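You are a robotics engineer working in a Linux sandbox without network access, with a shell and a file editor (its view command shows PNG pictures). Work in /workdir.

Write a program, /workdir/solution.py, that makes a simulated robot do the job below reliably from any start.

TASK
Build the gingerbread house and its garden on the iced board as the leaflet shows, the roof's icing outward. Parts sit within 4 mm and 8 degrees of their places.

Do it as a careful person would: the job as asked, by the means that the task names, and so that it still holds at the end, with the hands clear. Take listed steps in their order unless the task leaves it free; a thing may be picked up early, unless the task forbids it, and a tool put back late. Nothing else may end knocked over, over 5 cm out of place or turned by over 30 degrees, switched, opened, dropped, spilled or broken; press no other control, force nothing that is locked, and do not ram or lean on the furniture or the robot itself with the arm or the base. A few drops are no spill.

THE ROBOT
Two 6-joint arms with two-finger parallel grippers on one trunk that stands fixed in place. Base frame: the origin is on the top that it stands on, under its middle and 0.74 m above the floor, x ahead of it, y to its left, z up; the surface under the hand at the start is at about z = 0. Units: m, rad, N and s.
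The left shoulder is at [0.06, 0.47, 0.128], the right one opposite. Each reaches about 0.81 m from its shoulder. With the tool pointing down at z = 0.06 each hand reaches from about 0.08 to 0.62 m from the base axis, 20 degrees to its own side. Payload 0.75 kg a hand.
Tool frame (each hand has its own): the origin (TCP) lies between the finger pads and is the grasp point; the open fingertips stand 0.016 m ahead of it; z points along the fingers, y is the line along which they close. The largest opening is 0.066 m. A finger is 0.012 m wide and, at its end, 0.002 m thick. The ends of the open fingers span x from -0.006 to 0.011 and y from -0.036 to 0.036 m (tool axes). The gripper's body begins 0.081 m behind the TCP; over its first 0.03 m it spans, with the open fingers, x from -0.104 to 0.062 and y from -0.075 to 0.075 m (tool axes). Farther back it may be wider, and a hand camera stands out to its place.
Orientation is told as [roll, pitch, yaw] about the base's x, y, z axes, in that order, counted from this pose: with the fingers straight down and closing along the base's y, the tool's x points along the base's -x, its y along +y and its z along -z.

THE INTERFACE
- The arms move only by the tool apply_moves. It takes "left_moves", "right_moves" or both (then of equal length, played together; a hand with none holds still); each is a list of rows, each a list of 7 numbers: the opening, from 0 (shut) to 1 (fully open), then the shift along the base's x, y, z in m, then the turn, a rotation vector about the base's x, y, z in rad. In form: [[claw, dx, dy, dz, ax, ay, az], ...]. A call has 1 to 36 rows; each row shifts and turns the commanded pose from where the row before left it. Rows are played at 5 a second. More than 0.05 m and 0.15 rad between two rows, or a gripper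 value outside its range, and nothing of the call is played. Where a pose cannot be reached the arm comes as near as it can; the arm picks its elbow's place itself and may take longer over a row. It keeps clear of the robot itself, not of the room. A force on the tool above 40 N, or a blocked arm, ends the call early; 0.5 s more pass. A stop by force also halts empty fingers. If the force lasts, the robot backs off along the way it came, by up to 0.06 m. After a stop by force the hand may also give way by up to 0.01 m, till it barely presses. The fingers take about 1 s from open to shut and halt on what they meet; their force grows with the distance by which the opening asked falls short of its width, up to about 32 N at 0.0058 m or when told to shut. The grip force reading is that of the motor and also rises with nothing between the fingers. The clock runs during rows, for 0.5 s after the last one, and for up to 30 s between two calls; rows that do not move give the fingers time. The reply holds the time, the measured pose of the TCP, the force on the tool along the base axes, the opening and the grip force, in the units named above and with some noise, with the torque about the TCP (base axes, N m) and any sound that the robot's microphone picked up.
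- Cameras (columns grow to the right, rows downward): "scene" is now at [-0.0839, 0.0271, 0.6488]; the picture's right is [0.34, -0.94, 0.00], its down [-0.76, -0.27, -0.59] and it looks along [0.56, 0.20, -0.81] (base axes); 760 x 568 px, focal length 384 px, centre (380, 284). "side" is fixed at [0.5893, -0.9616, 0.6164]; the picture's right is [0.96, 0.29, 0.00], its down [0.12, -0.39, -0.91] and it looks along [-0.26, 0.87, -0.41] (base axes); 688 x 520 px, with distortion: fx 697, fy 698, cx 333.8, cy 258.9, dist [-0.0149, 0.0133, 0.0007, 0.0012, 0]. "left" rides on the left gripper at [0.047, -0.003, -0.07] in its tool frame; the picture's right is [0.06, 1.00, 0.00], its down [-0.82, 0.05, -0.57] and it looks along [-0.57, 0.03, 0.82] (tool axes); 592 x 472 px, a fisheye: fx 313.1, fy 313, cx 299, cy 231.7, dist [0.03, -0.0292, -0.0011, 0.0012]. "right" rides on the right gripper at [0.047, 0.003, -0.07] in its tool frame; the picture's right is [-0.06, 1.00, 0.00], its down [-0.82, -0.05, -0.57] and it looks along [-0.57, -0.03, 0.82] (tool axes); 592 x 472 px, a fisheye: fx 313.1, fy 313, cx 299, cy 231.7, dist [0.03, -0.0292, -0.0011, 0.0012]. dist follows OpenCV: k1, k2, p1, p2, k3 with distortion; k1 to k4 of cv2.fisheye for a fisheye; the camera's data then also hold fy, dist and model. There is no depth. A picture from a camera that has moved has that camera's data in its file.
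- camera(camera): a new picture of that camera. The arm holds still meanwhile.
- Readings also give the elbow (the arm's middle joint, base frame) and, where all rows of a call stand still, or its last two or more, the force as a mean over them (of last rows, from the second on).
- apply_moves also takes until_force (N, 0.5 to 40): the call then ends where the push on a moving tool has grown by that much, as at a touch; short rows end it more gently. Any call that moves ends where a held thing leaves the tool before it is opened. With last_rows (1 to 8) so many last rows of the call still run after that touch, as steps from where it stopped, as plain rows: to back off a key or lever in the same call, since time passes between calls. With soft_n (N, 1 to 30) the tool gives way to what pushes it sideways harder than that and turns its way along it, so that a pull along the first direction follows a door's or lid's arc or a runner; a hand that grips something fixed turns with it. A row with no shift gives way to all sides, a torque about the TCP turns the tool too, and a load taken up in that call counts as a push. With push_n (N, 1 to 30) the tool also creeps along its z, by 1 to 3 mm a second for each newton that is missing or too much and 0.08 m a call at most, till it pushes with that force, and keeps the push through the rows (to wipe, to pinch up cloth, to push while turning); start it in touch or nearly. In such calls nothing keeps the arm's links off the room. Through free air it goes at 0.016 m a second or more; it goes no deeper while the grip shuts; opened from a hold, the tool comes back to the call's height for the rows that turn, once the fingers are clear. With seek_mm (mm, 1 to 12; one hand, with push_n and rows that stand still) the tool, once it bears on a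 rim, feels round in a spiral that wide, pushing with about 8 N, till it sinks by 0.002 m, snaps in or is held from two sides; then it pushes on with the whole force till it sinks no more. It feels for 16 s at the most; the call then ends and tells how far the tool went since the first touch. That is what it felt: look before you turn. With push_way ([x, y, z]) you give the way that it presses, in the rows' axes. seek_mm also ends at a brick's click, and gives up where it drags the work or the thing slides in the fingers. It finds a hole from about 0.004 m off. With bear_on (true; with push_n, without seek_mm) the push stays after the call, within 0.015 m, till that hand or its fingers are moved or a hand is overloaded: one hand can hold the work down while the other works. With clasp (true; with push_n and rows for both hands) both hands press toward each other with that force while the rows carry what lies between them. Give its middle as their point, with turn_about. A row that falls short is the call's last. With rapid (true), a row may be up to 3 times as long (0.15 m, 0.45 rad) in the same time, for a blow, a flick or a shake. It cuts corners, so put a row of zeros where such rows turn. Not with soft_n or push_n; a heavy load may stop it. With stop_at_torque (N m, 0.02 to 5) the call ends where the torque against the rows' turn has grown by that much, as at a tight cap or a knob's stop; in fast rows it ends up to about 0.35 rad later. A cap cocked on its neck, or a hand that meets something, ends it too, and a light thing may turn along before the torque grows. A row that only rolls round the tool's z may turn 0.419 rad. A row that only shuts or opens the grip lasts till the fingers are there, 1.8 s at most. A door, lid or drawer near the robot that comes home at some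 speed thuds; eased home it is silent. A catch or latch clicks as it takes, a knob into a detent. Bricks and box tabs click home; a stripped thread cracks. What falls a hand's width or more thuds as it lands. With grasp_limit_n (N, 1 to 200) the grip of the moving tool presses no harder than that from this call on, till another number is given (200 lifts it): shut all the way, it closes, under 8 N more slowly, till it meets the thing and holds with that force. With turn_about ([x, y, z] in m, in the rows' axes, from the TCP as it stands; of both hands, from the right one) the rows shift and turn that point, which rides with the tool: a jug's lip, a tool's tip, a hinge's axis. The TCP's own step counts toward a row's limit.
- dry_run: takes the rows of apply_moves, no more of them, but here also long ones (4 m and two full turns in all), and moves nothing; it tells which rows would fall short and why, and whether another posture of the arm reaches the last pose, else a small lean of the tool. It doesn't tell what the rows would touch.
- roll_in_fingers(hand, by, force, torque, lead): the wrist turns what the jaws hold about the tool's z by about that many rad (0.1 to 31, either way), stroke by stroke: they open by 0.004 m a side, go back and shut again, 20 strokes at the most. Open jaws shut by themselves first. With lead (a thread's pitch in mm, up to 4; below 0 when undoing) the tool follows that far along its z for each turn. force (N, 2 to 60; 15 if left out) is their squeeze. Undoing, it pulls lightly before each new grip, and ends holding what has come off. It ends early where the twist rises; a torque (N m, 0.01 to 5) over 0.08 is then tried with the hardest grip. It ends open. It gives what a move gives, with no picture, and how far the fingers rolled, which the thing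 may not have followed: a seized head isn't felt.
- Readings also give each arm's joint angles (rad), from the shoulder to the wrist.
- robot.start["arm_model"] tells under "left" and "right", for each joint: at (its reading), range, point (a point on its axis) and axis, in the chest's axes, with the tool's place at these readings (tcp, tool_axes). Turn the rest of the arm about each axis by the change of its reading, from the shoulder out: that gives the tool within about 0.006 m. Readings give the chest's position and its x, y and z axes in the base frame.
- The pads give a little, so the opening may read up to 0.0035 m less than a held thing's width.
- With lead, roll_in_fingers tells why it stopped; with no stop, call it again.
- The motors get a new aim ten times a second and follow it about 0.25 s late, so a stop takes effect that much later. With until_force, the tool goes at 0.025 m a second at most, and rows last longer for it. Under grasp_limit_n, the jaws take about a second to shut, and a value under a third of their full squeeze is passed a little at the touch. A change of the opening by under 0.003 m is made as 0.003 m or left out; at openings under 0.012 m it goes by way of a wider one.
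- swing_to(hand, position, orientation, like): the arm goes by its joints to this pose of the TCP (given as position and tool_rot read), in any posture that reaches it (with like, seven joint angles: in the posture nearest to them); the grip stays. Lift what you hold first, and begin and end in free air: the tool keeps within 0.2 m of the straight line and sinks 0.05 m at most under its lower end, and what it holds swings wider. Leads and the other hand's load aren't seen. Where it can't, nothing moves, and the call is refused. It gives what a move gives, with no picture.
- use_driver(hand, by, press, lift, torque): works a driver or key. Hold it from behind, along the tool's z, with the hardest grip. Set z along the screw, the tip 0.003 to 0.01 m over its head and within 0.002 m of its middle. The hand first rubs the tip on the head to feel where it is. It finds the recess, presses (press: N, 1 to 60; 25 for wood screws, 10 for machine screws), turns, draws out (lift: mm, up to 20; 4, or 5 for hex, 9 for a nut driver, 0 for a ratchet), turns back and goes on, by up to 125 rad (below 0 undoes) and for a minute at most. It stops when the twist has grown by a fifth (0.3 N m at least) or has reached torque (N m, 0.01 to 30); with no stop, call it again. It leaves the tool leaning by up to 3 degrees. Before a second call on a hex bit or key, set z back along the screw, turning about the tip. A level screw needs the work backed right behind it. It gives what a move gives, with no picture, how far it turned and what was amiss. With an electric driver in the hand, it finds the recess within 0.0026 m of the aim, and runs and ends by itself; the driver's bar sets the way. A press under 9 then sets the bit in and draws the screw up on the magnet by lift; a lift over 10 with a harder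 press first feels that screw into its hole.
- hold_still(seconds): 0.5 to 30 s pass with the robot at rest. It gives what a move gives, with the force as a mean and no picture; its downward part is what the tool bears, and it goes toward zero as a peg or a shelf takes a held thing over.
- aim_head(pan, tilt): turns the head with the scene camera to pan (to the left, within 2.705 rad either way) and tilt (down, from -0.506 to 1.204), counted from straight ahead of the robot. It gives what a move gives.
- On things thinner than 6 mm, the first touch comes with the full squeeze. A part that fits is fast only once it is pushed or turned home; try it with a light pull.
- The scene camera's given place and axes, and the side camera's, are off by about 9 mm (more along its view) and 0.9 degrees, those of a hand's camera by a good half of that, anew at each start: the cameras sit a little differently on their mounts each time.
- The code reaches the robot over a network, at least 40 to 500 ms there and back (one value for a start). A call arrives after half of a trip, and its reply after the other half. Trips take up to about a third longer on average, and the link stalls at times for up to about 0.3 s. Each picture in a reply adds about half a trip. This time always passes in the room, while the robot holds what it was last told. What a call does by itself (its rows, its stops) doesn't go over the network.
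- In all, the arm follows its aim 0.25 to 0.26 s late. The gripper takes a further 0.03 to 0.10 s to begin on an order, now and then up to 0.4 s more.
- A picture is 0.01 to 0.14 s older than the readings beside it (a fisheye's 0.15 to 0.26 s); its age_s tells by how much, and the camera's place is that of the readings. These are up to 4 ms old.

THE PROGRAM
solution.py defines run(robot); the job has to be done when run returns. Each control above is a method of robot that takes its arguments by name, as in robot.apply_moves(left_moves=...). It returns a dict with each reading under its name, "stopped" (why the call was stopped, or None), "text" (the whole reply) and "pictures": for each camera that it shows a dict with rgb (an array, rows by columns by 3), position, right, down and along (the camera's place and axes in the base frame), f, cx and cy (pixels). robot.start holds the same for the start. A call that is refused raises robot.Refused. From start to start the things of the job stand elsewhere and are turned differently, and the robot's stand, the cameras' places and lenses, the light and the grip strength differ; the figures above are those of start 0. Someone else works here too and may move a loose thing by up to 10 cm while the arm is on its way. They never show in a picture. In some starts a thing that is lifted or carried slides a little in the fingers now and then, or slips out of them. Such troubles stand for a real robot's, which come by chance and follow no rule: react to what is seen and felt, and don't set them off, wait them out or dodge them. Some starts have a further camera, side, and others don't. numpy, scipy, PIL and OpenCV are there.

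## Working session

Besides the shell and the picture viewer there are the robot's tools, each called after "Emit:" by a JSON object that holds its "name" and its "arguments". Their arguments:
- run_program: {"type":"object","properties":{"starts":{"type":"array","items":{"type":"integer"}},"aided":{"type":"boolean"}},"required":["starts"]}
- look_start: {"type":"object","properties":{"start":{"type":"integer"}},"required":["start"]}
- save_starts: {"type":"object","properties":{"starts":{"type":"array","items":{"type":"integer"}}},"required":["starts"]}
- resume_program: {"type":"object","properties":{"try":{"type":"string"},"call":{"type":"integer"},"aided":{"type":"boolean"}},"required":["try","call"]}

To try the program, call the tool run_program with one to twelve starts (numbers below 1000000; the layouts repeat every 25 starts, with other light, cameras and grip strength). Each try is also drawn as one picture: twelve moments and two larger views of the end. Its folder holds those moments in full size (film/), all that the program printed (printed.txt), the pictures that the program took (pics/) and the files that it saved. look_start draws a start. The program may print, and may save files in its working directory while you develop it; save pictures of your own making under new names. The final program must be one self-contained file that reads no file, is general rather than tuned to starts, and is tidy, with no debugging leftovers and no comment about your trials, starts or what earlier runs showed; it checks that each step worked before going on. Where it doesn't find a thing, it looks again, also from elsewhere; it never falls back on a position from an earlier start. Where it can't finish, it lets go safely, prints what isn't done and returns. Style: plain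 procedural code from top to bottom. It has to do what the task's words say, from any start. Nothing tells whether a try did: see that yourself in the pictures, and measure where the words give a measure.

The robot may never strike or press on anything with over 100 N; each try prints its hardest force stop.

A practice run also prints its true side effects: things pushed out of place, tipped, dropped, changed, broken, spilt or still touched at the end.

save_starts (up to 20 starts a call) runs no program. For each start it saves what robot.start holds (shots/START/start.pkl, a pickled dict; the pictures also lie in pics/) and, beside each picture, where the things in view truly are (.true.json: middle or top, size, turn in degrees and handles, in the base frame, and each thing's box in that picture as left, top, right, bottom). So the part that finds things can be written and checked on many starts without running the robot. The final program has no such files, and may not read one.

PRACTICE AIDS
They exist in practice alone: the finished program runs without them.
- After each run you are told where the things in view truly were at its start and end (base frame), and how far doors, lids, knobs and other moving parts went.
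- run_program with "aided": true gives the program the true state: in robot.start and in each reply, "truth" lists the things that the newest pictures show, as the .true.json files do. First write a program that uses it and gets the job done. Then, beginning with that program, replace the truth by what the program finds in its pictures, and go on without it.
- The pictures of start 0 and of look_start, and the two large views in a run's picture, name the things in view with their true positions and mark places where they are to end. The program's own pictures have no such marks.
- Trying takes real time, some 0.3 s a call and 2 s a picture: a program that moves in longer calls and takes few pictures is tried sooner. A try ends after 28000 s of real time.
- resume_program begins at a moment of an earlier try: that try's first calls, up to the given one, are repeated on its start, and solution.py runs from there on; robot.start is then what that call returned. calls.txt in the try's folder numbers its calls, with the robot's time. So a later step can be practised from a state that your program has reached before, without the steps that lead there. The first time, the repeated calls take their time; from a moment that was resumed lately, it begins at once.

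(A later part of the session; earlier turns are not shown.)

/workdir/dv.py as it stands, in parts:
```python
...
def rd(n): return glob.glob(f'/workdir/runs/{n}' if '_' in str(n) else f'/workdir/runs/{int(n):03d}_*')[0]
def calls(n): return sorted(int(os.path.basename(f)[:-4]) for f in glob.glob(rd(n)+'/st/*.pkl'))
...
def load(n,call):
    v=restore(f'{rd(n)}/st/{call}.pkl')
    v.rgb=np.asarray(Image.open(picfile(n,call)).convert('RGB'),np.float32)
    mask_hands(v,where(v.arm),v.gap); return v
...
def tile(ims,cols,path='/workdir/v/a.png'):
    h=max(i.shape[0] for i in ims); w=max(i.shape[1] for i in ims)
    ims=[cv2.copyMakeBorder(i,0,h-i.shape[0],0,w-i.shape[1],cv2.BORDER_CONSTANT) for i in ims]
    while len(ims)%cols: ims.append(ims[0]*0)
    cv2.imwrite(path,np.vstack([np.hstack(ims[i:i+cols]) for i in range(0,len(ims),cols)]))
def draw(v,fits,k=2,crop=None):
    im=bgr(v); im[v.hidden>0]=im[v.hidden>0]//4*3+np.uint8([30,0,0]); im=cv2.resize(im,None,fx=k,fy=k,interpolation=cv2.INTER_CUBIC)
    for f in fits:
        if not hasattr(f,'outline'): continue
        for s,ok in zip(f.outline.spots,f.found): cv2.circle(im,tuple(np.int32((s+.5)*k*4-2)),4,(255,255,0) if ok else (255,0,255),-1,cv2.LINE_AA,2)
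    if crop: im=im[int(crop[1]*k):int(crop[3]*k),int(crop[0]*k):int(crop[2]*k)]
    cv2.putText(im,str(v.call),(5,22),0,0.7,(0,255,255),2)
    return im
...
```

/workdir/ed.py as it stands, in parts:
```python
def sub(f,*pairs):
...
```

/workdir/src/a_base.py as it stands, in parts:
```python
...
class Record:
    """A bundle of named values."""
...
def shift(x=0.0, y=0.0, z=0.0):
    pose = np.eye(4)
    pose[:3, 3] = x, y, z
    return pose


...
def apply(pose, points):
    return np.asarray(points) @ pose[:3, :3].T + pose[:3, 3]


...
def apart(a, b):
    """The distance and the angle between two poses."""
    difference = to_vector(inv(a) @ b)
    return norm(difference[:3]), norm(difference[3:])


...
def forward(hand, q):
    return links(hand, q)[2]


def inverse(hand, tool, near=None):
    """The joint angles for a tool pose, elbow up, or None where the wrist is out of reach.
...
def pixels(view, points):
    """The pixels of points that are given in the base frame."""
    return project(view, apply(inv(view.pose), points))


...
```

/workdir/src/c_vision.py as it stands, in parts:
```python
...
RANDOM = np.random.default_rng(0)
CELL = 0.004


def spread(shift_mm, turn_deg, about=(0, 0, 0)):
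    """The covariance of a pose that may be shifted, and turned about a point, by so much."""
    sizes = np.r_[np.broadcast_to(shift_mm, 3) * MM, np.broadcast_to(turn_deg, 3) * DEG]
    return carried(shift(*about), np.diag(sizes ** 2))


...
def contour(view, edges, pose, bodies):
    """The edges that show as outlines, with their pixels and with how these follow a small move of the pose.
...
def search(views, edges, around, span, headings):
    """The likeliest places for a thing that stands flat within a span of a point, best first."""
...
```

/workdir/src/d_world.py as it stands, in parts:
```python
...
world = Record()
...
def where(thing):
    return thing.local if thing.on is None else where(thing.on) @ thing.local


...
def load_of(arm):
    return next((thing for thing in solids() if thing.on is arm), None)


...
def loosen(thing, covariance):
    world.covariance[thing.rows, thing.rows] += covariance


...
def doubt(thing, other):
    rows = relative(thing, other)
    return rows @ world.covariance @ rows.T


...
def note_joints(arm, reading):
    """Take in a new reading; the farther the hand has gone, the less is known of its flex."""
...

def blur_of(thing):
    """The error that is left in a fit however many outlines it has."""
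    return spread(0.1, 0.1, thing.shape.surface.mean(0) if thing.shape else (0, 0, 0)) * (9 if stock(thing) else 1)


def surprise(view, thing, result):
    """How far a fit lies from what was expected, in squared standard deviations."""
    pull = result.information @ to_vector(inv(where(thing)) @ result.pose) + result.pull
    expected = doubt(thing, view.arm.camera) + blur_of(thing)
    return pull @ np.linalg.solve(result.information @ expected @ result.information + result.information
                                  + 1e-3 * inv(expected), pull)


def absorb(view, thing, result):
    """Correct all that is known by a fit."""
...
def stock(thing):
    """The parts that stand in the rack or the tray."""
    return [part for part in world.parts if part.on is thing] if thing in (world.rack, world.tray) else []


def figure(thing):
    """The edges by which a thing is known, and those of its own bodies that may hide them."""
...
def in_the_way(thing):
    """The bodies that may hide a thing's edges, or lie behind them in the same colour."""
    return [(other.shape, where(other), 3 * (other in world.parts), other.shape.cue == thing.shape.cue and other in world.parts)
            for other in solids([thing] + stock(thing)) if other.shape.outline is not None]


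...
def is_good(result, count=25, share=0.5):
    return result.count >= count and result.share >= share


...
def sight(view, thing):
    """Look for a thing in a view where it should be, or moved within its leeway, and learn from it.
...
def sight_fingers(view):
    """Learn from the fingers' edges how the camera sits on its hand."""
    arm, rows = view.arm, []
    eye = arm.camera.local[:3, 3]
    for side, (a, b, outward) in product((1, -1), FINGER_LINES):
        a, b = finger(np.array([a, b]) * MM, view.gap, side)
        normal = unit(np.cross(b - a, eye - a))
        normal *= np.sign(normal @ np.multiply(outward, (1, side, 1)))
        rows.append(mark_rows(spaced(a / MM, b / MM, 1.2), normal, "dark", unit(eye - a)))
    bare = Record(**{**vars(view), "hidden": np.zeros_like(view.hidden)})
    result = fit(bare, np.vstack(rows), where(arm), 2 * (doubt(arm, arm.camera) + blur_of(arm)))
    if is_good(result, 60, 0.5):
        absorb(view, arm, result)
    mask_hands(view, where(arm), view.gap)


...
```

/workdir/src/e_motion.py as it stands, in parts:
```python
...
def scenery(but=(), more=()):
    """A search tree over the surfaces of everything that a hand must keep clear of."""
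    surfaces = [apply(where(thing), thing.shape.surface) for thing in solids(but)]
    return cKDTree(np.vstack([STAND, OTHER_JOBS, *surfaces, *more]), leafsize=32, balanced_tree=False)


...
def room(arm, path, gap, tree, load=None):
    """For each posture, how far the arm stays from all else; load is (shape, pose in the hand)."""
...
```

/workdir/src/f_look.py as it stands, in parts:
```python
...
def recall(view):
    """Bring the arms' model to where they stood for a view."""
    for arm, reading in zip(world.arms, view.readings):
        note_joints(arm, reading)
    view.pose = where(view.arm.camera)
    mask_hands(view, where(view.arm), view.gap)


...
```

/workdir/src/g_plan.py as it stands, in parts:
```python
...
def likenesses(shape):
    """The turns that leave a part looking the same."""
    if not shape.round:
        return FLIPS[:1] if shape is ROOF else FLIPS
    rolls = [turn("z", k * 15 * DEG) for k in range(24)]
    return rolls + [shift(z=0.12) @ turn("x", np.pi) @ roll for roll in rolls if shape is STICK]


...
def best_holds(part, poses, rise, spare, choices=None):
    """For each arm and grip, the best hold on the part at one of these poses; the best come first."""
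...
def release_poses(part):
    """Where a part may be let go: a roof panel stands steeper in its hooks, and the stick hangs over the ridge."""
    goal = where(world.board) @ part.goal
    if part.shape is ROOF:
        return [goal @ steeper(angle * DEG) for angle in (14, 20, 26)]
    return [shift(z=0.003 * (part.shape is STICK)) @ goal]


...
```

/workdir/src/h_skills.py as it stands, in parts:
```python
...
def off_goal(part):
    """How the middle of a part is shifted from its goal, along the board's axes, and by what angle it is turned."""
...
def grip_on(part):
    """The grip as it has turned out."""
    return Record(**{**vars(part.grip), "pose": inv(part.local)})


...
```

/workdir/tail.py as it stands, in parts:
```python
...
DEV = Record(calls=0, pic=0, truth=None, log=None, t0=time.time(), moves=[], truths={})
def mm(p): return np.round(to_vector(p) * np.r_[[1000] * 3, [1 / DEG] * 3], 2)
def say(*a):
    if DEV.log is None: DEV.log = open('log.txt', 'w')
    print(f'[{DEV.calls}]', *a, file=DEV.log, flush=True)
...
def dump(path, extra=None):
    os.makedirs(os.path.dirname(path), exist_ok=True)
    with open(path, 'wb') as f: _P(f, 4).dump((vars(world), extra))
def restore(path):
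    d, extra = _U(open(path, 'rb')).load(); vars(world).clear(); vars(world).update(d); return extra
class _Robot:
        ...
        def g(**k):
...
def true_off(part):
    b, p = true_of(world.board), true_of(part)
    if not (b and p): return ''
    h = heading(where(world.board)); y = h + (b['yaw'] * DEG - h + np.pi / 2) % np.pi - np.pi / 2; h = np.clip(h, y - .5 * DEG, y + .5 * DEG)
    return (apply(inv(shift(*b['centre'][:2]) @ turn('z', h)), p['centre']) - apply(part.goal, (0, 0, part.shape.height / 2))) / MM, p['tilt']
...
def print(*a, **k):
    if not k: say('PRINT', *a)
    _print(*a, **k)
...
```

```bash
cd /workdir && cat tt.py; for s in 31 34; do echo == $s; grep -n -E "thud|isn't where|slipped" runs/016_start$s/log.txt | cut -c1-170; done; grep -l -E "slipped" runs/01[3-6]*/log.txt; ls runs/016_start31; ls runs
```

```text
# tt.py run name from to : true poses of things with that name over calls (changes only)
import pickle,sys,glob,numpy as np
T=pickle.load(open(glob.glob(f'/workdir/runs/{sys.argv[1]}*')[0]+'/truths.pkl','rb')); last=[]
for c in sorted(T):
    if int(sys.argv[3])<=c<=int(sys.argv[4]):
        for t in T[c]:
            if sys.argv[2] in t['name']:
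                k=np.r_[np.array(t['centre'])*1000,t['yaw'],t['tilt']]
                if not any(abs(k-l).max()<=float((sys.argv+[1.5])[5]) for l in last): print(c,t['name'][-12:],k.astype(int)); last.append(k)
== 31
1255:[856] REPLY None ['heard: thud']
1517:[1093] PRINT red lollipop: it isn't where it was
1828:[1324] PRINT red lollipop: it slipped out of the fingers
== 34
856:[681] REPLY None ['heard: thud']
996:[799] PRINT red lollipop: it isn't where it was
runs/015_start17/log.txt
runs/016_start28/log.txt
runs/016_start30/log.txt
runs/016_start31/log.txt
runs/016_start32/log.txt
runs/016_start36/log.txt
calls.txt
ck
film
film.png
log.txt
moves.pkl
pics
printed.txt
solution.py
st
truths.pkl
003_start4
004_start0
005_start0
006_start1
006_start2
007_start2
008_start1
009_start0
010_start0
010_start15
011_start15
012_start15
013_start15
014_start15
015_start0
015_start12
015_start17
015_start4
016_start26
016_start27
016_start28
016_start30
016_start31
016_start32
016_start33
016_start34
016_start35
016_start36
016_start42
016_start43
017_start32
018_start32
```

```bash
cd /workdir && python3 tt.py 016_start31 lollipop 0 1095 3 | tail -22 | tr '\n' ';'; echo; python3 tt.py 016_start34 lollipop 0 800 3 | tail -14| tr '\n' ';'; echo; ./lg 016_start31 842 858 130 | grep -v travel; python3 tt.py 016_start31 pointed 835 870 3 | tr '\n' ';'; ./lg 016_start34 670 683 130 | grep -v travel;  python3 tt.py 016_start34 fence 660 700 3| tr '\n' ';'; grep -v '^ *$' runs/016_start34/printed.txt | tail -5 | cut -c1-400
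```

```text
1 lollipop [482 278   9 -53  87];1 lollipop [154  52   9 -44  87];1052 lollipop [155  52 108 -45  87];1053 lollipop [ 360  -23  256 -132   73];1067 lollipop [ 215  144  272 -153   33];1068 lollipop [ 145  277   97 -149    5];1069 lollipop [ 116  308   71 -147    1];1074 lollipop [ 117  310   57 -147    1];1079 lollipop [ 117  312   52 -146    0];1082 lollipop [ 117  310   45 -147    0];
1 lollipop [185  57   9 170  86];1 lollipop [ 386 -199   20  178   61];776 lollipop [ 387 -198   20 -180   61];777 lollipop [ 387 -198  121 -180   61];778 lollipop [294  -8  75 122   9];779 lollipop [259  17  70 125   1];781 lollipop [259  14  60 124   1];784 lollipop [258  18  55 125   1];788 lollipop [257  15  47 125   0];791 lollipop [258  15  43 125   1];
[842] sight 842r pointed tree half NO 30/0.39s-1 30/0.39s-1 31/0.40s-1 32/0.42s-1
[844] sight 844r pointed tree half NO 37/0.41s-1 40/0.44s-1 44/0.50s-1 47/0.53s-1
[846] sight 846r pointed tree half ok 59/0.61s3 59/0.61s3 58/0.60s3 59/0.61s3 [3.1 -0.3 -1.8 0.1 -0.1 0 ]
[849] sight 849r pointed tree half NO 0/0.00s-1
[850] glide r err [-1 -0.3 -0.2 0.2 -0.1 -0.2] F [-1.9, -6.2, 0.8]
[851] glide r err [0.3 -3.8 -2.1 0.2 0 0.2] F [-5.0, -12.7, -0.6]
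[852] glide r err [-0.1 -4.7 -1.3 0.7 0.1 0.4] F [-5.3, -11.9, -0.9]
[853] sight 853r pointed tree half NO 15/0.68s-1
[854] closed 0.0022 32.6
[856] REPLY None ['heard: thud']
[856] glide l err [0.1 1.2 0.7 0 0.2 0.3] F [10.5, -5.6, -2.3]
[857] === CK 857 hand_over pointed tree half grip [7.6 0 45.7 0 180 0 ] t 1816
835 ed tree half [349 222  66  91   1];835 ed tree half [ 329 -130   51  -78    0];837 ed tree half [350 224 118  91   1];839 ed tree half [ 310   63  362 -119   28];840 ed tree half [342  73 271 -96  41];848 ed tree half [342  73 267 -96  41];851 ed tree half [347  77 267 -95  41];856 ed tree half [342  83 266 -95  41];858 ed tree half [ 238   24  253 -101   63];[670] sight 670r gingerbread man NO 36/0.64s26
[670] === CK 670 take fence right grip [0.4 0 29.3 0 180 0 ] cost 0.3 t 1883
[673] sight 673r tray ok 156/0.93s2 [-0.6 -0.7 0 -0.1 0.1 0.1]
[673] sight 673r fence ok 92/0.88s0 [0.3 0.1 -0.1 0 0 0.1]
[674] glide r err [0.7 0.2 -1.6 -0.2 -0.1 0 ] F [0.4, 0.6, 3.9]
[675] glide r err [-0.8 0.7 -0.6 -0.2 0 -0.2] F [1.1, 2.1, 3.9]
[676] sight 676r tray ok 114/0.86s1 [-0.2 -0.2 0 -0.1 0.1 0 ]
[676] sight 676r fence ok 71/0.80s0 [0 0 -0.1 0 0 0 ]
[677] closed 0.0039 33.1
[678] === CK 678 hand_over fence grip [-4 0 6.6 0 75 0 ] t 1909
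[681] REPLY None ['heard: thud']
660 rbread fence [ 285 -140   34  -90    0];678 rbread fence [ 285 -140  133  -90    1];679 rbread fence [311 -20 192  53  44];680 rbread fence [337   3 221  93  56];695 rbread fence [285  19 296  82  27];  File "solution.py", line 1443, in find_again
    find_lollipop(part, where(part)[:3, 3])
                        ~~~~~~~~~~~^^^^^^^
TypeError: 'NoneType' object is not subscriptable
calls 826 real 2235 cpu 150 sim 1733.8
```

```bash
cd /workdir && python3 - <<'E'
import pickle,glob,numpy as np
for d in sorted(glob.glob('runs/016*')):
    T=pickle.load(open(d+'/truths.pkl','rb')); last={}; out=[]
    for c in sorted(T):
        for t in T[c]:
            if any(w in t['name'] for w in ('board','tray','rack')):
                k=np.r_[np.array(t['centre'][:2])*1000,t['yaw']]
                if t['name'] in last and abs(k-last[t['name']]).max()>3.5 and abs(k-last[t['name']])[2]<300: out.append((c,t['name'][-5:],(k-last[t['name']]).round().astype(int).tolist()))
                last[t['name']]=k
    print(d[-2:],out)
print({t['name'] for c in T for t in T[c]})
E
grep -h -c . runs/016*/printed.txt | tr '\n' ' '; sed -n 1,5p runs/016_start31/calls.txt | cut -c1-200
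```

```text
26 []
27 []
28 []
30 []
31 []
32 []
33 []
34 []
35 []
36 []
42 []
43 []
{'lollipop', 'iced house board', 'gingerbread door gable', 'lower tree half', 'striped candy stick', 'gingerbread fence', 'gingerbread window gable', 'gingerbread side wall', 'gingerbread man', 'pointed tree half', 'gingerbread roof panel'}
13 19 12 12 14 14 13 15 23 8 12 19 1 0.8 s swing_to
2 1.7 s swing_to
3 4.3 s apply_moves
4 6.8 s apply_moves
5 9.3 s apply_moves
```

```bash
cd /workdir && python3 - <<'E'
import pickle,glob,numpy as np,re
for d in sorted(glob.glob('runs/016*')):
    T=pickle.load(open(d+'/truths.pkl','rb')); seen=[]; out=[]
    for c in sorted(T):
        for t in T[c]:
            k=np.array(t['centre'])*1000
            if t['name']=='lollipop' and k[2]<32 and not any(abs(k-s).max()<6 for s in seen): seen.append(k); out.append((c,*k[:2].astype(int).tolist()))
    big=[]
    for l in open(d+'/log.txt'):
        m=re.match(r'\[(\d+)\]\s+sight \S+ (tray|rack) ok.*\[(.*)\]',l)
        if m and int(m[1])>45 and abs(np.array(m[3].split(),float)[:3]).max()>5: big.append((m[1],m[2],m[3][:14]))
    print(d[-2:],out[:6],big[:3])
E
```

```text
26 [(1, 452, 44), (1, 185, -249)] []
27 [(1, 150, -108), (1, 429, -25), (1048, 496, 356)] []
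28 [(1, 179, 163), (1, 400, 2), (1044, 283, 255)] []
30 [(1, 457, -189), (1, 437, 42), (1184, 197, 312), (1386, 127, 231)] []
31 [(1, 482, 278), (1, 154, 52), (1326, 415, 297), (1418, 162, 37), (1420, 158, 31)] []
32 [(1, 425, 126), (1, 147, 5), (1122, 424, 232)] []
33 [(1, 486, -120), (1, 138, -27), (871, 177, 314)] []
34 [(1, 185, 57), (1, 386, -199)] []
35 [(1, 494, -78), (1, 516, -214)] []
36 [(1, 455, -196), (1, 402, -173), (1048, 183, 125)] []
42 [(1, 309, 256), (1, 406, -10), (53, 93, 175), (610, 172, 326), (914, 450, 135)] []
43 [(1, 85, 14), (1, 482, -100)] []
```

```bash
cd /workdir && for s in 28 33 32 26; do grep -E "CK.*pointed" runs/016_start$s/log.txt | head -7 | cut -c1-110; echo; done; cat > tq.py <<'E'
from dv import *
def why(arm,grip,pose,rise,tree):
    tool=pose@grip.pose; out=[]
    for t in (tool,tool@shift(z=-APPROACH),shift(z=rise)@tool):
        q=inverse(arm.name,t@inv(arm.local))
        if q is None: out.append('far'); continue
        sp=np.minimum(q-arm.offsets-JOINT_LOW,JOINT_HIGH-q+arm.offsets); r=room(arm,[q],grip.gap,tree)[0]
        out.append(f'j{sp.argmin()}:{sp.min():.2f} r{r/MM:.1f}')
    return out
if __name__=='__main__':
  for a in sys.argv[1:]:
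    n,c=a.split(':'); restore(f'{rd(n)}/ck/{c}.pkl'); part=load_of(world.arms[0]) or load_of(world.arms[1]); g=grip_on(part); tree=scenery([part])
    say(a,part.on.name,'grip',mm(g.pose@PINCH),'planned',mm(part.grip.pose@PINCH),'board',mm(where(world.board)))
    for like in likenesses(part.shape)[:2]: say('   ',why(part.on,g,release_poses(part)[0]@like,part.entry+.02,tree))
    E=best_holds(part,release_poses(part),part.entry+.02,.12); say('   ends',len(E),[(h.arm.name[0],*mm(h.grip.pose@PINCH)[[0,2]].round().astype(int).tolist(),int(np.arctan2(-h.grip.pose[0,2],-h.grip.pose[2,2])/DEG),round(h.cost,1)) for h in E[:8]])
E
```

```text
[538] === CK 538 take pointed tree half left grip [  0.2   0.   59.8 173.9   0.   46.6] cost 1.1 t 1287
[550] === CK 550 set_down pointed tree half left q [-0.5  0.4  1.6 -0.2  1.6 -0.4] t 1309
[573] === CK 573 take pointed tree half right grip [   5.2    0.    49.    -0.  -165.    -0. ] cost 0.5 t 1374
[584] === CK 584 lay_aside pointed tree half t 1408

[307] === CK 307 take pointed tree half left grip [  0.1   0.   58.7 178.5   0.   23.5] cost 0.3 t 758
[318] === CK 318 hand_over pointed tree half grip [ -9.    0.   26.1 155.9   0.   90. ] t 782
[334] === CK 334 lay_aside pointed tree half t 830
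[340] === CK 340 take pointed tree half left grip [  0.2   0.   59.8 173.9   0.   46.6] cost 1.0 t 853
[349] === CK 349 set_down pointed tree half left q [-1.1  0.4  1.7  0.6  0.9  1.8] t 867

[294] === CK 294 take pointed tree half left grip [  -0.2    0.    59.8 -173.9   -0.    46.6] cost 0.5 t 735
[305] === CK 305 hand_over pointed tree half grip [   5.2    0.    32.7   -0.  -120.    -0. ] t 761
[319] === CK 319 lay_aside pointed tree half t 809
[326] === CK 326 take pointed tree half right grip [-11.    0.   29.9   0.  135.    0. ] cost 1.4 t 836
[337] === CK 337 hand_over pointed tree half grip [   6.6    0.    42.2   -0.  -120.    -0. ] t 855
[352] === CK 352 hand_over pointed tree half grip [ -9.    0.   26.1 155.9   0.   90. ] t 903
[366] === CK 366 hand_over pointed tree half grip [   1.8    0.    53.8 -142.8   -0.   109.6] t 937

[326] === CK 326 take pointed tree half left grip [  -0.2    0.    59.8   -0.  -150.    -0. ] cost 0.6 t 793
[337] === CK 337 hand_over pointed tree half grip [ -9.    0.   26.1 155.9   0.   90. ] t 819
[350] === CK 350 hand_over pointed tree half grip [   1.8    0.    53.8 -142.8   -0.   109.6] t 861
[367] === CK 367 hand_over pointed tree half grip [-11.    0.   29.9   0.  135.    0. ] t 910
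[383] === CK 383 hand_over pointed tree half grip [   1.8    0.    53.8 -142.8   -0.   109.6] t 958
[397] === CK 397 hand_over pointed tree half grip [-11.    0.   29.9 166.3   0.   68.9] t 996
[413] === CK 413 hand_over pointed tree half grip [ -1.8   0.   53.8   0.  105.    0. ] t 1048
```

```bash
cd /workdir && python3 tq.py 016_start28:584 016_start33:334 016_start32:319 016_start32:352 016_start26:350 016_start26:367 016_start26:383
```

```text
[0] 016_start28:584 right grip [   2.6    0.    47.5   -0.  -165.1   -0. ] planned [   5.2    0.    49.    -0.  -165.    -0. ] board [334.4 164.6   0.3  -0.2   0.1 -89.5]
[0]     ['far', 'far', 'far']
[0]     ['j2:0.00 r0.4', 'j2:-0.09 r24.5', 'far']
[0]    ends 10 [('l', 8, 46, 0, np.float64(2.5)), ('l', -8, 46, 0, np.float64(2.5)), ('l', 0, 60, 0, np.float64(2.5)), ('l', 0, 60, 0, np.float64(2.5)), ('l', 9, 35, 15, np.float64(2.7)), ('l', -9, 35, -15, np.float64(2.7)), ('r', 9, 26, 59, np.float64(3.8)), ('r', -9, 26, -60, np.float64(3.8))]
[0] 016_start33:334 right grip [-10.3  -0.   25.9 155.9   0.   90. ] planned [ -9.    0.   26.1 155.9   0.   90. ] board [343.5 185.9   0.1  -0.1   0.1 -92.4]
[0]     ['far', 'far', 'far']
[0]     ['far', 'far', 'far']
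[0]    ends 2 [('l', 0, 60, 0, np.float64(2.3)), ('l', 0, 60, 0, np.float64(2.3))]
[0] 016_start32:319 right grip [   4.8    0.    33.6   -0.  -119.7   -0. ] planned [   5.2    0.    32.7   -0.  -120.    -0. ] board [272.5 184.8   0.3   0.2  -0.1 169.5]
[0]     ['j4:0.13 r-5.2', 'j4:0.15 r-2.7', 'j4:0.17 r17.1']
[0]     ['far', 'far', 'far']
[0]    ends 0 []
[0] 016_start32:352 left grip [   6.1    0.    44.5   -0.  -119.8   -0. ] planned [   6.6    0.    42.2   -0.  -120.    -0. ] board [272.5 184.8   0.3   0.2  -0.1 169.5]
[0]     ['j4:0.17 r-4.7', 'j4:0.05 r9.8', 'j4:0.01 r24.0']
[0]     ['j2:0.25 r0.9', 'j2:0.23 r10.8', 'j2:0.34 r30.0']
[0]    ends 6 [('l', 0, 60, 0, np.float64(2.3)), ('l', 0, 60, 0, np.float64(2.3)), ('l', -8, 46, 0, np.float64(2.6)), ('l', 8, 46, 0, np.float64(2.6)), ('l', -2, 54, -74, np.float64(5.6)), ('l', 2, 54, 75, np.float64(5.6))]
[0] 016_start26:350 right grip [ -9.9  -0.   25.1 155.8   0.   90.2] planned [ -9.    0.   26.1 155.9   0.   90. ] board [326.4 159.4   0.4  -0.1  -0.1 -88.3]
[0]     ['far', 'far', 'far']
[0]     ['far', 'far', 'far']
[0]    ends 2 [('l', 2, 54, 75, np.float64(4.6)), ('l', -2, 54, -74, np.float64(4.6))]
[0] 016_start26:367 left grip [   1.6   -0.    53.8 -142.8   -0.   109.5] planned [   1.8    0.    53.8 -142.8   -0.   109.6] board [326.4 159.4   0.4  -0.1  -0.1 -88.3]
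[0]     ['j4:-0.10 r-7.8', 'j4:-0.22 r-32.4', 'j4:-0.22 r-3.7']
[0]     ['j3:0.19 r1.5', 'j5:0.31 r17.8', 'j3:0.32 r30.0']
[0]    ends 2 [('l', -2, 54, -74, np.float64(4.9)), ('l', 2, 54, 75, np.float64(4.9))]
[0] 016_start26:383 right grip [-10.5   0.   29.5   0.  134.7   0. ] planned [-11.    0.   29.9   0.  135.    0. ] board [326.4 159.4   0.4  -0.1  -0.1 -88.3]
[0]     ['far', 'far', 'far']
[0]     ['far', 'far', 'far']
[0]    ends 2 [('l', 2, 54, 75, np.float64(4.6)), ('l', -2, 54, -74, np.float64(4.6))]
```

```bash
cd /workdir && cat > tn.py <<'E'
import re,glob,numpy as np,sys,collections
np.set_printoptions(precision=1,suppress=True,linewidth=200)
R=collections.defaultdict(list)
for d in sorted(glob.glob(f'runs/{sys.argv[1]}*')):
    st=[]
    for l in open(d+'/log.txt'):
        m=re.match(r'\[(\d+)\]\s+glide (.)(\*?) err \[(.*?)\] F (.*)',l)
        if m:
            e=np.array(m[4].split(),float); F=eval(m[5])
            if not m[3]: st=[]; F0=F[2]; e0=e
            else: st.append((e[2],F[2]-F0,np.hypot(*e[:2])))
        if 'INSERT' in l and 'red' not in l and st:
            k='gable' if 'gable' in l else 'pointed' if 'pointed' in l else 'lolli' if 'lolli' in l else 'flat'
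            R[k,'True' in l].append(st[:2 if k=='lolli' or k=='pointed' else 3])
for k in sorted(R):
    x=np.array(R[k]); print(k,len(x))
    for s in range(x.shape[1]): print('   stage',s,'dz',np.percentile(x[:,s,0],[0,10,50,90,100]),'dF',np.percentile(x[:,s,1],[0,10,50,90,100]),'dxy',np.percentile(x[:,s,2],[50,90]))
E
python3 tn.py 016
```

```text
('flat', False) 136
   stage 0 dz [-1.5  0.3  1.4  3.2  5.7] dF [-1.5  2.8  7.1 12.2 18.8] dxy [0.9 2. ]
   stage 1 dz [-1.1  0.3  1.6  3.5  6.2] dF [-7.2 -1.7  2.5 10.4 21.1] dxy [1.7 3.1]
   stage 2 dz [ 3.1  4.5  6.   7.9 12. ] dF [-4.9  0.9  7.8 13.8 24.4] dxy [2.9 5.3]
('flat', True) 70
   stage 0 dz [-4.3 -0.7  0.3  2.6  3.4] dF [-4.5 -0.1  5.   9.9 16.8] dxy [0.7 1.4]
   stage 1 dz [-3.8 -1.8 -0.1  1.2  4.3] dF [-5.9 -4.7 -0.   4.8 18.3] dxy [1.1 2.3]
   stage 2 dz [-0.9 -0.3  0.3  1.3  2.7] dF [-7.9 -4.5  0.7  5.6 13.2] dxy [0.8 1.5]
('gable', True) 20
   stage 0 dz [-1.3 -0.9  0.5  1.5  2. ] dF [-0.8 -0.   3.1  9.  10.4] dxy [1.1 1.9]
   stage 1 dz [-1.  -0.7  0.7  2.1  2.5] dF [-1.7 -0.1  3.2  9.6  9.9] dxy [1.1 1.9]
   stage 2 dz [-0.3  0.1  0.9  2.7  3.2] dF [-0.7 -0.2  4.8  9.4 10.5] dxy [0.7 1.8]
('lolli', False) 16
   stage 0 dz [4.  4.5 5.3 5.8 5.9] dF [ 4.3  5.4 11.3 15.2 17.9] dxy [2.6 3.6]
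   stage 1 dz [3.7 6.7 7.7 8.6 8.7] dF [ 5.9  7.8 13.2 16.9 19.8] dxy [5.1 6.1]
('lolli', True) 11
   stage 0 dz [-1.4 -0.6  0.9  2.9  5.9] dF [-0.5  0.4  5.1 10.8 11.5] dxy [0.7 1.4]
   stage 1 dz [-0.3  0.5  1.1  2.5  2.7] dF [ 0.4  1.1  5.1  9.9 12.2] dxy [0.7 2. ]
('pointed', False) 14
   stage 0 dz [-0.5 -0.4  0.6  1.4  1.7] dF [-0.4  0.9  3.9  7.7  8.1] dxy [0.9 1.3]
   stage 1 dz [-0.7 -0.3  0.6  1.8  2.1] dF [0.  0.8 3.9 6.5 8.4] dxy [1.3 1.8]
('pointed', True) 12
   stage 0 dz [-0.9 -0.5  0.2  1.8  2.1] dF [-0.5  0.5  2.9  7.6  8.9] dxy [1.  1.6]
   stage 1 dz [-1.1 -1.   0.7  1.6  3.5] dF [0.1 0.4 3.4 6.9 8.5] dxy [1.3 1.7]
```

```bash
cd /workdir && cat ed.py && cp -r src v/src_016 && python3 - <<'E'
from ed import sub
sub('c',"    sharpness = norm(gaussian_filter1d(colours, 1.5, axis=1, order=1), axis=2)\n",
"    sharpness = norm(gaussian_filter1d(colours, 1.5, axis=1, order=1), axis=2)\n")
E
```

```text
def sub(f,*pairs):
    p='/workdir/'+(f if '.' in f else 'src/'+[x for x in __import__('os').listdir('/workdir/src') if x.startswith(f+'_')][0]); s=open(p).read()
    for a,b in zip(pairs[::2],pairs[1::2]):
        if isinstance(a,tuple):
            i=s.index(a[0]); j=s.index(a[1],i+1) if a[1] else len(s); s=s[:i]+b+s[j:]
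        else:
            assert s.count(a)==1,(f,s.count(a),a); s=s.replace(a,b)
    open(p,'w').write(s)
```

```bash
cd /workdir && python3 - <<'E'
from ed import sub
sub('c',"    sharpness = norm(gaussian_filter1d(colours, 1.5, axis=1, order=1), axis=2)\n",
"""    light = colours ** GAMMA / (colours.mean((1, 2), keepdims=True) + 1) ** (GAMMA - 1) / GAMMA
    sharpness = norm(gaussian_filter1d(light, 1.5, axis=1, order=1), axis=2)
""","CELL = 0.004\n","CELL = 0.004\nGAMMA = 2.2\n")
sub('d',("def blur_of(thing):","def surprise"),'''def blur_of(view, thing):
    """The error that is left in a fit however many outlines it has; most of it is in the distance."""
    middle = thing.shape.surface.mean(0) if thing.shape else np.zeros(3)
    single = thing in world.parts
    depth = np.r_[apply(inv(where(thing)), view.pose[:3, 3]) - middle, 0, 0, 0] * (0.012 if single else 0.003)
    return spread(0.1, 0.3 if single else 0.1, middle) * (9 if stock(thing) else 1) + np.outer(depth, depth)


''')
s=open('src/d_world.py').read().replace('blur_of(thing)','blur_of(view, thing)').replace('blur_of(arm)','blur_of(view, arm)'); open('src/d_world.py','w').write(s)
E
cat > tr.py <<'E'
# replay the pictures of each first insertion with the present estimator
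from dv import *
import re,itertools
A=pickle.load(open('v/tk.pkl','rb')); rows=[]; Ts={}; null=open('/dev/null','w')
for a in A:
    if a[2] or norm(a[5])>15: continue
    n='016_start'+a[0]; c=a[4]
    if n not in Ts: Ts={n:pickle.load(open(rd(n)+'/truths.pkl','rb'))}; cks=[int(m[1]) for l in open(rd(n)+'/log.txt') if (m:=re.search(r'CK (\d+) set_down',l))]
    c0=max(x for x in cks if x<c); cs=[x for x in calls(n) if c0<x<=c]
    vs=[load(n,x) for x in cs[::-1]][::-1]; DEV.log=null
    part=load_of(world.arms[0]) or load_of(world.arms[1]); DEV.truth=Ts[n].get(c)
    for v in vs:
        v.arm=world.arms[v.arm.name=='right']; recall(v); sight(v,world.board); sight(v,part)
    DEV.log=sys.stdout; t=true_off(part); e=off_goal(part)[0]/MM
    R=min((part.goal@x for x in likenesses(part.shape)),key=lambda g:apart(where(world.board)@g,where(part))[1])[:3,:3]
    rows.append((a[1],a[0],c,a[5],R.T@(t[0]-e),np.sqrt(np.diag(doubt(part,world.board))[:3])/MM))
for k in sorted({r[0] for r in rows}):
    x=np.array([r[3:] for r in rows if r[0]==k]); say(k,len(x),'old rms',np.sqrt((x[:,0]**2).mean(0)),'new rms',np.sqrt((x[:,1]**2).mean(0)),'mean',x[:,1].mean(0),'formal',np.median(x[:,2],0))
for r in rows:
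    if abs(r[4]).max()>2.2: say(*r)
E
time timeout 570 python3 tr.py
```

```text
[0] door ga 10 old rms [1.  0.9 0.6] new rms [1.4 1.  0.9] mean [-0.8  0.1  0.3] formal [0.5 0.3 0.3]
[0] fence 13 old rms [0.9 1.4 1.2] new rms [1.  1.4 1.1] mean [0.2 0.6 0.2] formal [0.3 0.3 0.4]
[0] gingerb 16 old rms [2.4 1.5 1.7] new rms [1.8 1.3 1.3] mean [ 1.  -0.7  0.7] formal [0.4 0.4 0.4]
[0] lower t 24 old rms [0.8 1.3 0.8] new rms [0.7 1.3 0.8] mean [-0.3 -0.1 -0.4] formal [0.3 0.3 0.4]
[0] pointed 14 old rms [1.7 1.1 1.5] new rms [1.5 1.1 1.7] mean [-0.  -0.1 -1.1] formal [0.4 0.7 0.5]
[0] side wa 32 old rms [1.9 1.3 1.4] new rms [1.4 1.2 1.1] mean [-0.2 -0.   0. ] formal [0.3 0.3 0.3]
[0] window  10 old rms [0.9 0.9 0.7] new rms [1.  1.  0.8] mean [-0.4  0.1  0.2] formal [0.4 0.4 0.4]
[0] yellow  11 old rms [2.5 1.3 1.3] new rms [1.9 1.1 1. ] mean [-0.7 -0.4  0.5] formal [0.4 0.3 0.3]
[0] yellow  26 699 [-3.7  0.2  0.4] [-2.4 -0.2  0.2] [0.7 0.4 0.3]
[0] yellow  26 778 [-6.   0.5 -1.1] [-4.3  0.4 -0.6] [0.8 0.3 0.3]
[0] pointed 27 403 [-0.6 -1.  -2.6] [-0.4 -1.4 -3.4] [0.3 0.6 0.5]
[0] gingerb 28 608 [ 2.3 -1.3  1.4] [ 2.5 -1.3  1.5] [0.6 0.4 0.5]
[0] gingerb 30 674 [ 4.1 -1.9  2.6] [ 3.7 -1.6  2.4] [0.7 0.5 0.5]
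[0] gingerb 30 757 [ 4.4 -2.5  2.7] [ 2.3 -1.2  1.5] [0.5 0.4 0.3]
[0] gingerb 30 837 [ 3.4 -1.1  1.7] [ 3.5 -1.1  2. ] [0.5 0.4 0.3]
[0] side wa 31 144 [5.4 3.  3.4] [3.4 2.3 1.9] [0.7 0.4 0.5]
[0] side wa 31 315 [-3.7 -2.6  2. ] [-3.3 -2.6  1.6] [0.6 0.5 0.5]
[0] side wa 31 558 [-3.4 -2.2  1.3] [-2.9 -2.2  1.3] [0.6 0.4 0.3]
[0] lower t 31 653 [-1.5 -2.7 -0.9] [-1.2 -2.9 -1.3] [0.4 0.4 0.3]
[0] pointed 31 753 [-5.1 -0.2 -3.6] [-4.5 -0.  -3.4] [1.3 0.4 0.7]
[0] lower t 33 256 [-0.3 -2.2 -0.1] [-0.3 -2.3 -0.5] [0.3 0.3 0.3]
[0] door ga 34 122 [-1.5 -0.6  0.7] [-3.5 -1.   0.8] [0.7 0.3 0.3]
[0] side wa 35 71 [ 1.2  0.9 -3. ] [ 2.7  0.9 -3.3] [1.1 0.5 0.8]
[0] pointed 42 400 [ 0.3  0.4 -0.8] [ 1.  -0.1 -2.4] [0.5 0.7 0.6]
[0] door ga 43 124 [-0.1  1.3  1.3] [-1.1  2.   2.5] [0.5 0.4 0.5]
[0] gingerb 43 573 [ 3.8 -2.9  3.4] [ 2.6 -2.2  1.9] [0.5 0.4 0.7]
[0] gingerb 43 651 [ 1.4 -1.3  2.5] [ 1.4 -1.2  2.4] [0.5 0.3 0.6]
[0] gingerb 43 734 [ 0.9 -2.6  1.4] [ 1.  -2.6  1.4] [0.5 0.3 0.6]
[0] fence 43 775 [0.8 2.5 0.4] [1.  2.8 0.6] [0.2 0.3 0.4]
real	1m5.208s
user	1m57.331s
sys	0m0.468s
```

```bash
cd /workdir && cat > so.py <<'E'
# so.py cols run:call@size ... : the held part's predicted outline (green) and the board's fit, no masks
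from dv import *
ims=[]
for a in sys.argv[2:]:
    a,_,size=a.partition('@'); n,c=a.split(':'); v=load(n,int(c)); part=load_of(world.arms[0]) or load_of(world.arms[1])
    DEV.fits=[]; sight(v,world.board); f=max(DEV.fits,key=lambda e:e.count*e.share); v.hidden[:]=0
    e,own=figure(part); o=contour(v,e,where(part),[(s,where(part)@p,m,b) for s,p,m,b in own])
    r=int(size)/2; m=np.clip(pixels(v,apply(where(part),(0,0,.02))),r,(592-r,472-r)); k=480/int(size)
    im=draw(v,[f],k)
    for s in o.spots: cv2.circle(im,tuple(np.int32((s+.5)*k*4-2)),4,(0,255,0),-1,cv2.LINE_AA,2)
    ims.append(im[int((m[1]-r)*k):int((m[1]+r)*k),int((m[0]-r)*k):int((m[0]+r)*k)])
tile(ims,int(sys.argv[1]))
E
for x in "31 55 63" "43 768 775" "30 584 591"; do set -- $x; ./lg 016_start$1 $2 $3 120 | grep sight; done
```

```text
[58] sight 58r board ok 380/0.86s4 [-0.8 0.1 -0.2 0 0.1 0.1]
[58] sight 58r side wall ok 117/0.94s7 [-4.8 -1.4 -0.7 -0.1 -0.2 0.3]
[61] sight 61l board ok 228/1.00s34 228/1.00s35 228/1.00s35 228/1.00s35 [3.1 -1 0.2 0 -0.1 0.1]
[61] sight 61l side wall NO 37/0.36s-1
[63] sight 63r board ok 390/0.87s30 391/0.87s31 391/0.87s31 391/0.87s31 [-3 0.8 -0.1 0 0 0 ]
[63] sight 63r side wall ok 101/0.85s12 [0.7 0.1 -0.7 -0.1 0 0.1]
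[770] sight 770r board ok 212/0.93s2 [-0.3 0.6 0.3 0 0.1 -0.1]
[770] sight 770r fence ok 55/0.93s2 [0.6 -0.6 -1.4 -0.2 0.6 0.1]
[773] sight 773l board ok 62/0.95s2 [0.5 -0.1 -0.4 -0.1 -0.2 -0.1]
[773] sight 773l fence ok 27/0.71s19 [1 -0.2 1.2 -0.9 -0.2 0.5]
[775] sight 775r board ok 196/0.96s1 [0 0.2 0 0 0 0 ]
[775] sight 775r fence ok 59/0.95s15 [-0.8 0.3 0.1 0 -0.2 0 ]
[586] sight 586r board ok 197/0.93s4 [-0.7 -1.4 0.1 -0.1 0 0.1]
[586] sight 586r gingerbread man ok 49/0.94s8 [-2.9 1.6 -0.9 0.4 0.1 -0.4]
[589] sight 589l board ok 69/0.84s27 69/0.84s29 69/0.84s29 69/0.84s30 [-1.9 3.3 -0.2 0.1 0.1 0 ]
[589] sight 589l gingerbread man NO 39/0.78s22
[591] sight 591r board ok 192/0.88s25 193/0.88s28 193/0.88s28 192/0.88s28 [1.9 -3.3 0.2 0 0 -0.1]
[591] sight 591r gingerbread man ok 47/0.94s6 [0.6 0.2 -0.2 0.1 0.3 -0.1]
```

```bash
cd /workdir && cat > ts.py <<'E'
# collect board-only measurements of whole runs
from dv import *
import re
for s in sys.argv[1:]:
    n='016_start'+s; M=[]; DEV.log=open('/dev/null','w')
    ok={int(m[1]) for l in open(rd(n)+'/log.txt') if (m:=re.search(r'sight (\d+). board ok',l))}
    c0=int(re.search(r'CK (\d+) surveyed',open(rd(n)+'/log.txt').read())[1])
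    for c in calls(n):
        if c not in ok or c<c0 or c>700: continue
        v=load(n,c); b=world.board; f=fit(v,figure(b)[0],where(b),spread(2,.7),in_the_way(b))
        if is_good(f,100,.75): M.append((c,v.arm.name,v.readings,inv(v.pose)@f.pose,f.information))
    pickle.dump((c0,M),open(f'v/meas{s}.pkl','wb'))
E
(python3 ts.py 31 43 & python3 ts.py 30 27; wait); cat > tu.py <<'E'
from dv import *
import dv
for flex in ((.5,.2),(1,.3)):
  dv.FLEX=spread(*flex,(0,0,-.1))
  for s in sys.argv[1:]:
    c0,M=pickle.load(open(f'v/meas{s}.pkl','rb')); restore(f'{rd("016_start"+s)}/ck/{c0}.pkl'); b=world.board; rows=[]
    for c,h,readings,seen,J in M:
        v=Record(arm=world.arms[h=='right']); old=v.arm.reading
        for a,r in zip(world.arms,readings): note_joints(a,r)
        v.pose=where(v.arm.camera); r=Record(pose=v.pose@seen,information=J,pull=np.zeros(6)); sur=surprise(v,b,r)
        before=inv(where(b))@where(v.arm); absorb(v,b,r); d=apart(forward(h,old),forward(h,v.arm.reading))
        rows.append((d[0]+.15*d[1],sur,*(np.array(apart(before,inv(where(b))@where(v.arm)))/(MM,DEG))))
    x=np.array(rows); far=x[:,0]>.1
    say(flex,s,len(x),*[f'{k}: sur{np.percentile(y[:,1],[50,90,100])} mm{np.percentile(y[:,2],[50,90,100])} deg{np.percentile(y[:,3],[50,90]).round(1)}' for k,y in (('far',x[far]),('near',x[~far]))])
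E
python3 tu.py 31 43 30 27
```

```text
[0] (0.5, 0.2) 31 187 far: sur[4.6 5.1 5.2] mm[0.9 1.  1. ] deg[0.3 0.3] near: sur[ 0.7  2.6 13.5] mm[0.1 0.3 2.1] deg[0.  0.1]
[0] (0.5, 0.2) 43 116 far: sur[1.7 4.6 5.8] mm[0.5 1.1 1.3] deg[0.1 0.2] near: sur[ 1.4  7.3 63.4] mm[0.1 0.5 1.8] deg[0.  0.1]
[0] (0.5, 0.2) 30 94 far: sur[2.2 3.6 4.2] mm[0.5 0.7 0.9] deg[0.1 0.2] near: sur[0.9 3.  7. ] mm[0.  0.2 1.5] deg[0.  0.1]
[0] (0.5, 0.2) 27 100 far: sur[ 4.6 11.2 18.6] mm[1.2 1.9 2.3] deg[0.3 0.4] near: sur[ 1.5  4.7 12.1] mm[0.1 0.4 0.7] deg[0.  0.1]
[0] (1, 0.3) 31 187 far: sur[2.4 3.2 3.4] mm[1.1 1.4 1.5] deg[0.3 0.3] near: sur[0.4 1.5 5.9] mm[0.1 0.5 2.4] deg[0.  0.1]
[0] (1, 0.3) 43 116 far: sur[0.9 1.8 2.3] mm[0.7 1.3 1.6] deg[0.1 0.2] near: sur[ 0.8  3.6 40.1] mm[0.1 0.6 2. ] deg[0.  0.1]
[0] (1, 0.3) 30 94 far: sur[1.3 2.3 3. ] mm[0.6 1.1 1.2] deg[0.1 0.2] near: sur[0.4 1.7 5. ] mm[0.1 0.3 1.6] deg[0.  0.1]
[0] (1, 0.3) 27 100 far: sur[2.  6.3 9.3] mm[1.5 2.4 2.6] deg[0.3 0.4] near: sur[0.6 2.1 9.4] mm[0.1 0.4 0.9] deg[0.  0.1]
```

```bash
cd /workdir && cat > tr.py <<'E'
# replay the pictures of each first insertion with the present estimator, from the surveyed state on
from dv import *
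import re,itertools,dv
exec(os.environ.get('PRE',''),vars(dv))
A=pickle.load(open('v/tk.pkl','rb')); rows=[]; null=open('/dev/null','w')
for s in sys.argv[2:]:
    n='016_start'+s; T=pickle.load(open(rd(n)+'/truths.pkl','rb')); text=open(rd(n)+'/log.txt').read()
    cks=list(map(int,re.findall(r'CK (\d+) set_down',text))); jobs=[]; done=set()
    for a in A:
        if a[0]!=s or a[2] or norm(a[5])>15: continue
        c=a[4]; c0=max(x for x in cks if x<c); vs=[load(n,x) for x in calls(n)[::-1] if c0<x<=c][::-1]
        k=world.parts.index(load_of(world.arms[0]) or load_of(world.arms[1]))
        if k in done: continue
        done.add(k); jobs.append((a,vs,k,[(p.on and p.on.name,p.local,p.leeway) for p in world.parts],[x.gap for x in world.arms]))
    restore(f'{rd(n)}/ck/{re.search(r"CK (.+) surveyed",text)[1]}.pkl'); names={t.name:t for t in world.things}
    for a,vs,k,state,gaps in jobs:
        DEV.log=sys.stdout if f'{s}:{a[4]}' in os.environ.get('SHOW','') else null
        for p,(on,local,leeway) in zip(world.parts,state): put(p,names.get(on),local,leeway)
        for x,g in zip(world.arms,gaps): x.gap=g
        part=world.parts[k]; loosen(part,part.leeway); DEV.truth=T.get(a[4])
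        for v in vs:
            v.arm=world.arms[v.arm.name=='right']; recall(v); sight(v,world.board); sight(v,part)
        DEV.log=sys.stdout; t=true_off(part); e=off_goal(part)[0]/MM
        R=min((part.goal@x for x in likenesses(part.shape)),key=lambda g:apart(where(world.board)@g,where(part))[1])[:3,:3]
        rows.append((a[1],a[0],a[4],a[5],R.T@(t[0]-e),np.sqrt(np.diag(doubt(part,world.board))[:3])/MM))
pickle.dump(rows,open(f'v/tr{sys.argv[1]}.pkl','wb'))
E
cat > tr.sh <<'E'
export OMP_NUM_THREADS=1 OPENBLAS_NUM_THREADS=1
python3 tr.py a 26 27 28 30 31 32 & python3 tr.py b 33 34 35 36 42 43; wait
python3 - <<'F'
import pickle,numpy as np
np.set_printoptions(precision=1,suppress=True,linewidth=200)
rows=pickle.load(open('v/tra.pkl','rb'))+pickle.load(open('v/trb.pkl','rb'))
for k in sorted({r[0] for r in rows}):
    x=np.array([r[3:] for r in rows if r[0]==k]); print(k,len(x),'old rms',np.sqrt((x[:,0]**2).mean(0)),'new rms',np.sqrt((x[:,1]**2).mean(0)),'mean',x[:,1].mean(0),'formal',np.median(x[:,2],0))
for r in rows:
    if abs(r[4]).max()>2: print(*r)
F
E
python3 - <<'E'
from ed import sub
sub('d','FLEX = spread(0.5, 0.2, (0, 0, -0.1))               #','FLEX = spread(0.8, 0.25, (0, 0, -0.1))              #',
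'    kept = np.exp(-(distance + 0.15 * angle) / 0.2)\n','    way = (distance + 0.15 * angle) / 0.2\n    kept = np.exp(-way / 2 - way ** 2)\n')
E
time bash tr.sh
```

```text
door ga 10 old rms [1.  0.9 0.6] new rms [1.  1.  0.9] mean [-0.7  0.1  0.1] formal [0.5 0.3 0.3]
fence 11 old rms [0.9 1.4 1.1] new rms [0.9 1.4 1. ] mean [ 0.2  0.4 -0.1] formal [0.3 0.3 0.3]
gingerb 11 old rms [1.9 1.3 1.3] new rms [1.4 1.1 0.9] mean [ 0.4 -0.3 -0. ] formal [0.4 0.3 0.3]
lower t 24 old rms [0.8 1.3 0.8] new rms [0.7 1.4 0.9] mean [-0.3 -0.1 -0.5] formal [0.3 0.4 0.4]
pointed 13 old rms [1.7 1.  1.5] new rms [1.5 1.1 1.7] mean [-0.  -0.3 -1. ] formal [0.4 0.8 0.6]
side wa 24 old rms [1.4 1.  1.1] new rms [1.  0.9 0.9] mean [-0.1  0.1 -0.3] formal [0.3 0.3 0.3]
window  10 old rms [0.9 0.9 0.7] new rms [0.9 1.  0.7] mean [-0.4  0.1  0.1] formal [0.4 0.4 0.5]
yellow  9 old rms [1.6 1.  1.3] new rms [1.4 1.  1. ] mean [ 0.1 -0.3  0.7] formal [0.4 0.4 0.4]
pointed 26 554 [ 0.3 -0.  -1.5] [ 0.5 -0.7 -2.6] [0.3 0.8 0.6]
yellow  26 699 [-3.7  0.2  0.4] [-3.  -0.1 -0.1] [0.8 0.4 0.4]
pointed 27 403 [-0.6 -1.  -2.6] [-0.3 -1.4 -3.5] [0.4 0.6 0.6]
gingerb 28 608 [ 2.3 -1.3  1.4] [ 2.6 -1.2  1.3] [0.7 0.4 0.5]
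side wa 30 90 [-0.3  1.8  0.7] [-0.4  2.1  0.6] [0.2 0.3 0.2]
lower t 31 653 [-1.5 -2.7 -0.9] [-1.3 -3.2 -1.4] [0.4 0.4 0.3]
lower t 31 683 [ 0.3  2.  -2.5] [ 0.6  1.8 -2. ] [0.3 0.3 0.3]
pointed 31 753 [-5.1 -0.2 -3.6] [-4.6 -0.3 -3.5] [1.4 0.5 0.8]
yellow  31 1078 [ 2.1 -1.9  0.4] [ 2.  -2.2 -0.7] [0.4 0.3 0.4]
lower t 33 256 [-0.3 -2.2 -0.1] [-0.2 -2.3 -0.4] [0.3 0.3 0.4]
side wa 35 71 [ 1.2  0.9 -3. ] [ 2.6  0.9 -3.3] [1.2 0.5 0.8]
pointed 36 534 [ 1.8 -2.5  1.9] [ 1.4 -2.2  1.2] [0.6 0.8 0.7]
lower t 42 280 [-1.   2.2  1.6] [-1.7  2.3  1.1] [0.5 0.4 0.5]
lower t 42 311 [ 0.5 -1.1 -0.7] [ 0.4 -1.7 -2.1] [0.3 0.3 0.5]
door ga 43 124 [-0.1  1.3  1.3] [-1.2  2.   2.4] [0.5 0.4 0.6]
gingerb 43 573 [ 3.8 -2.9  3.4] [ 2.9 -2.2  2.1] [0.6 0.5 0.7]
fence 43 775 [0.8 2.5 0.4] [1.1 2.7 0.6] [0.3 0.3 0.4]
real	0m31.541s
user	0m57.184s
sys	0m0.503s
```

```bash
cd /workdir && SHOW="30:90 43:573 43:775" python3 tr.py c 30 43 | cut -c1-130; python3 so.py 3 016_start30:88@300 016_start43:773@240 016_start43:571@240
```

```text
[0]   sight 85r board ok 263/0.82s2 [ 0.7 -0.8 -0.8 -0.1 -0.1  0. ]
[0]   sight 85r side wall ok 148/0.97s1 [ 1.6  0.5  0.   0.2 -0.2 -0. ]
[0]   sight 88l board ok 91/0.81s3 91/0.81s3 91/0.81s3 91/0.81s3 [ 0.7  0.1 -0.6  0.   0.   0. ]
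[0]   sight 88l side wall ok 71/0.78s3 [-0.6  0.1 -0.   0.1 -0.   0.1]
[0]   sight 90r board ok 249/0.82s1 [-0.1 -0.1 -0.1 -0.   0.   0. ]
[0]   sight 90r side wall ok 135/0.91s3 [ 0.3  0.2 -0.  -0.  -0.1 -0. ]
[0]   sight 568r board ok 246/1.00s3 [ 0.4  1.7  0.9  0.2  0.  -0.1]
[0]   sight 568r gingerbread man ok 50/0.86s2 [-3.6  0.8 -0.7  0.1  1.6 -0.3]
[0]   sight 571l board ok 66/0.84s2 [-0.  -1.2 -0.5 -0.2 -0.1 -0.1]
[0]   sight 571l gingerbread man NO 19/0.83s-1
[0]   sight 573r board ok 253/1.00s22 251/1.00s22 251/1.00s22 251/1.00s22 [-0.7 -1.  -0.2 -0.1 -0.   0.2]
[0]   sight 573r gingerbread man ok 49/0.83s5 [-0.6 -0.6 -0.5  0.1  0.1  0. ]
[0]   sight 770r board ok 226/0.99s3 [-0.3  0.2 -0.3 -0.1  0.1 -0.1]
[0]   sight 770r fence ok 56/0.93s1 [ 1.4 -0.1 -1.4 -0.3  0.6  0.1]
[0]   sight 773l board ok 59/0.95s1 [ 1.  -0.3 -0.5 -0.1 -0.2 -0.1]
[0]   sight 773l fence ok 23/0.61s9 [ 0.9 -0.2  0.6 -0.5  0.   0.1]
[0]   sight 775r board ok 199/0.99s3 [ 0.2  0.2 -0.2 -0.1 -0.  -0. ]
[0]   sight 775r fence ok 58/0.94s7 [-0.6 -0.1  0.4 -0.2 -0.2 -0. ]
[0]   sight 88l board ok 90/0.81s9 90/0.81s9 90/0.81s9 90/0.81s9 [ 1.3  0.1 -0.7  0.1 -0.1  0. ]
[0]   sight 773l board ok 60/0.95s2 [ 0.6 -0.1 -0.6 -0.  -0.2 -0.1]
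[0]   sight 571l board ok 64/0.83s2 [-0.6 -0.5 -0.5 -0.1  0.1 -0. ]
```

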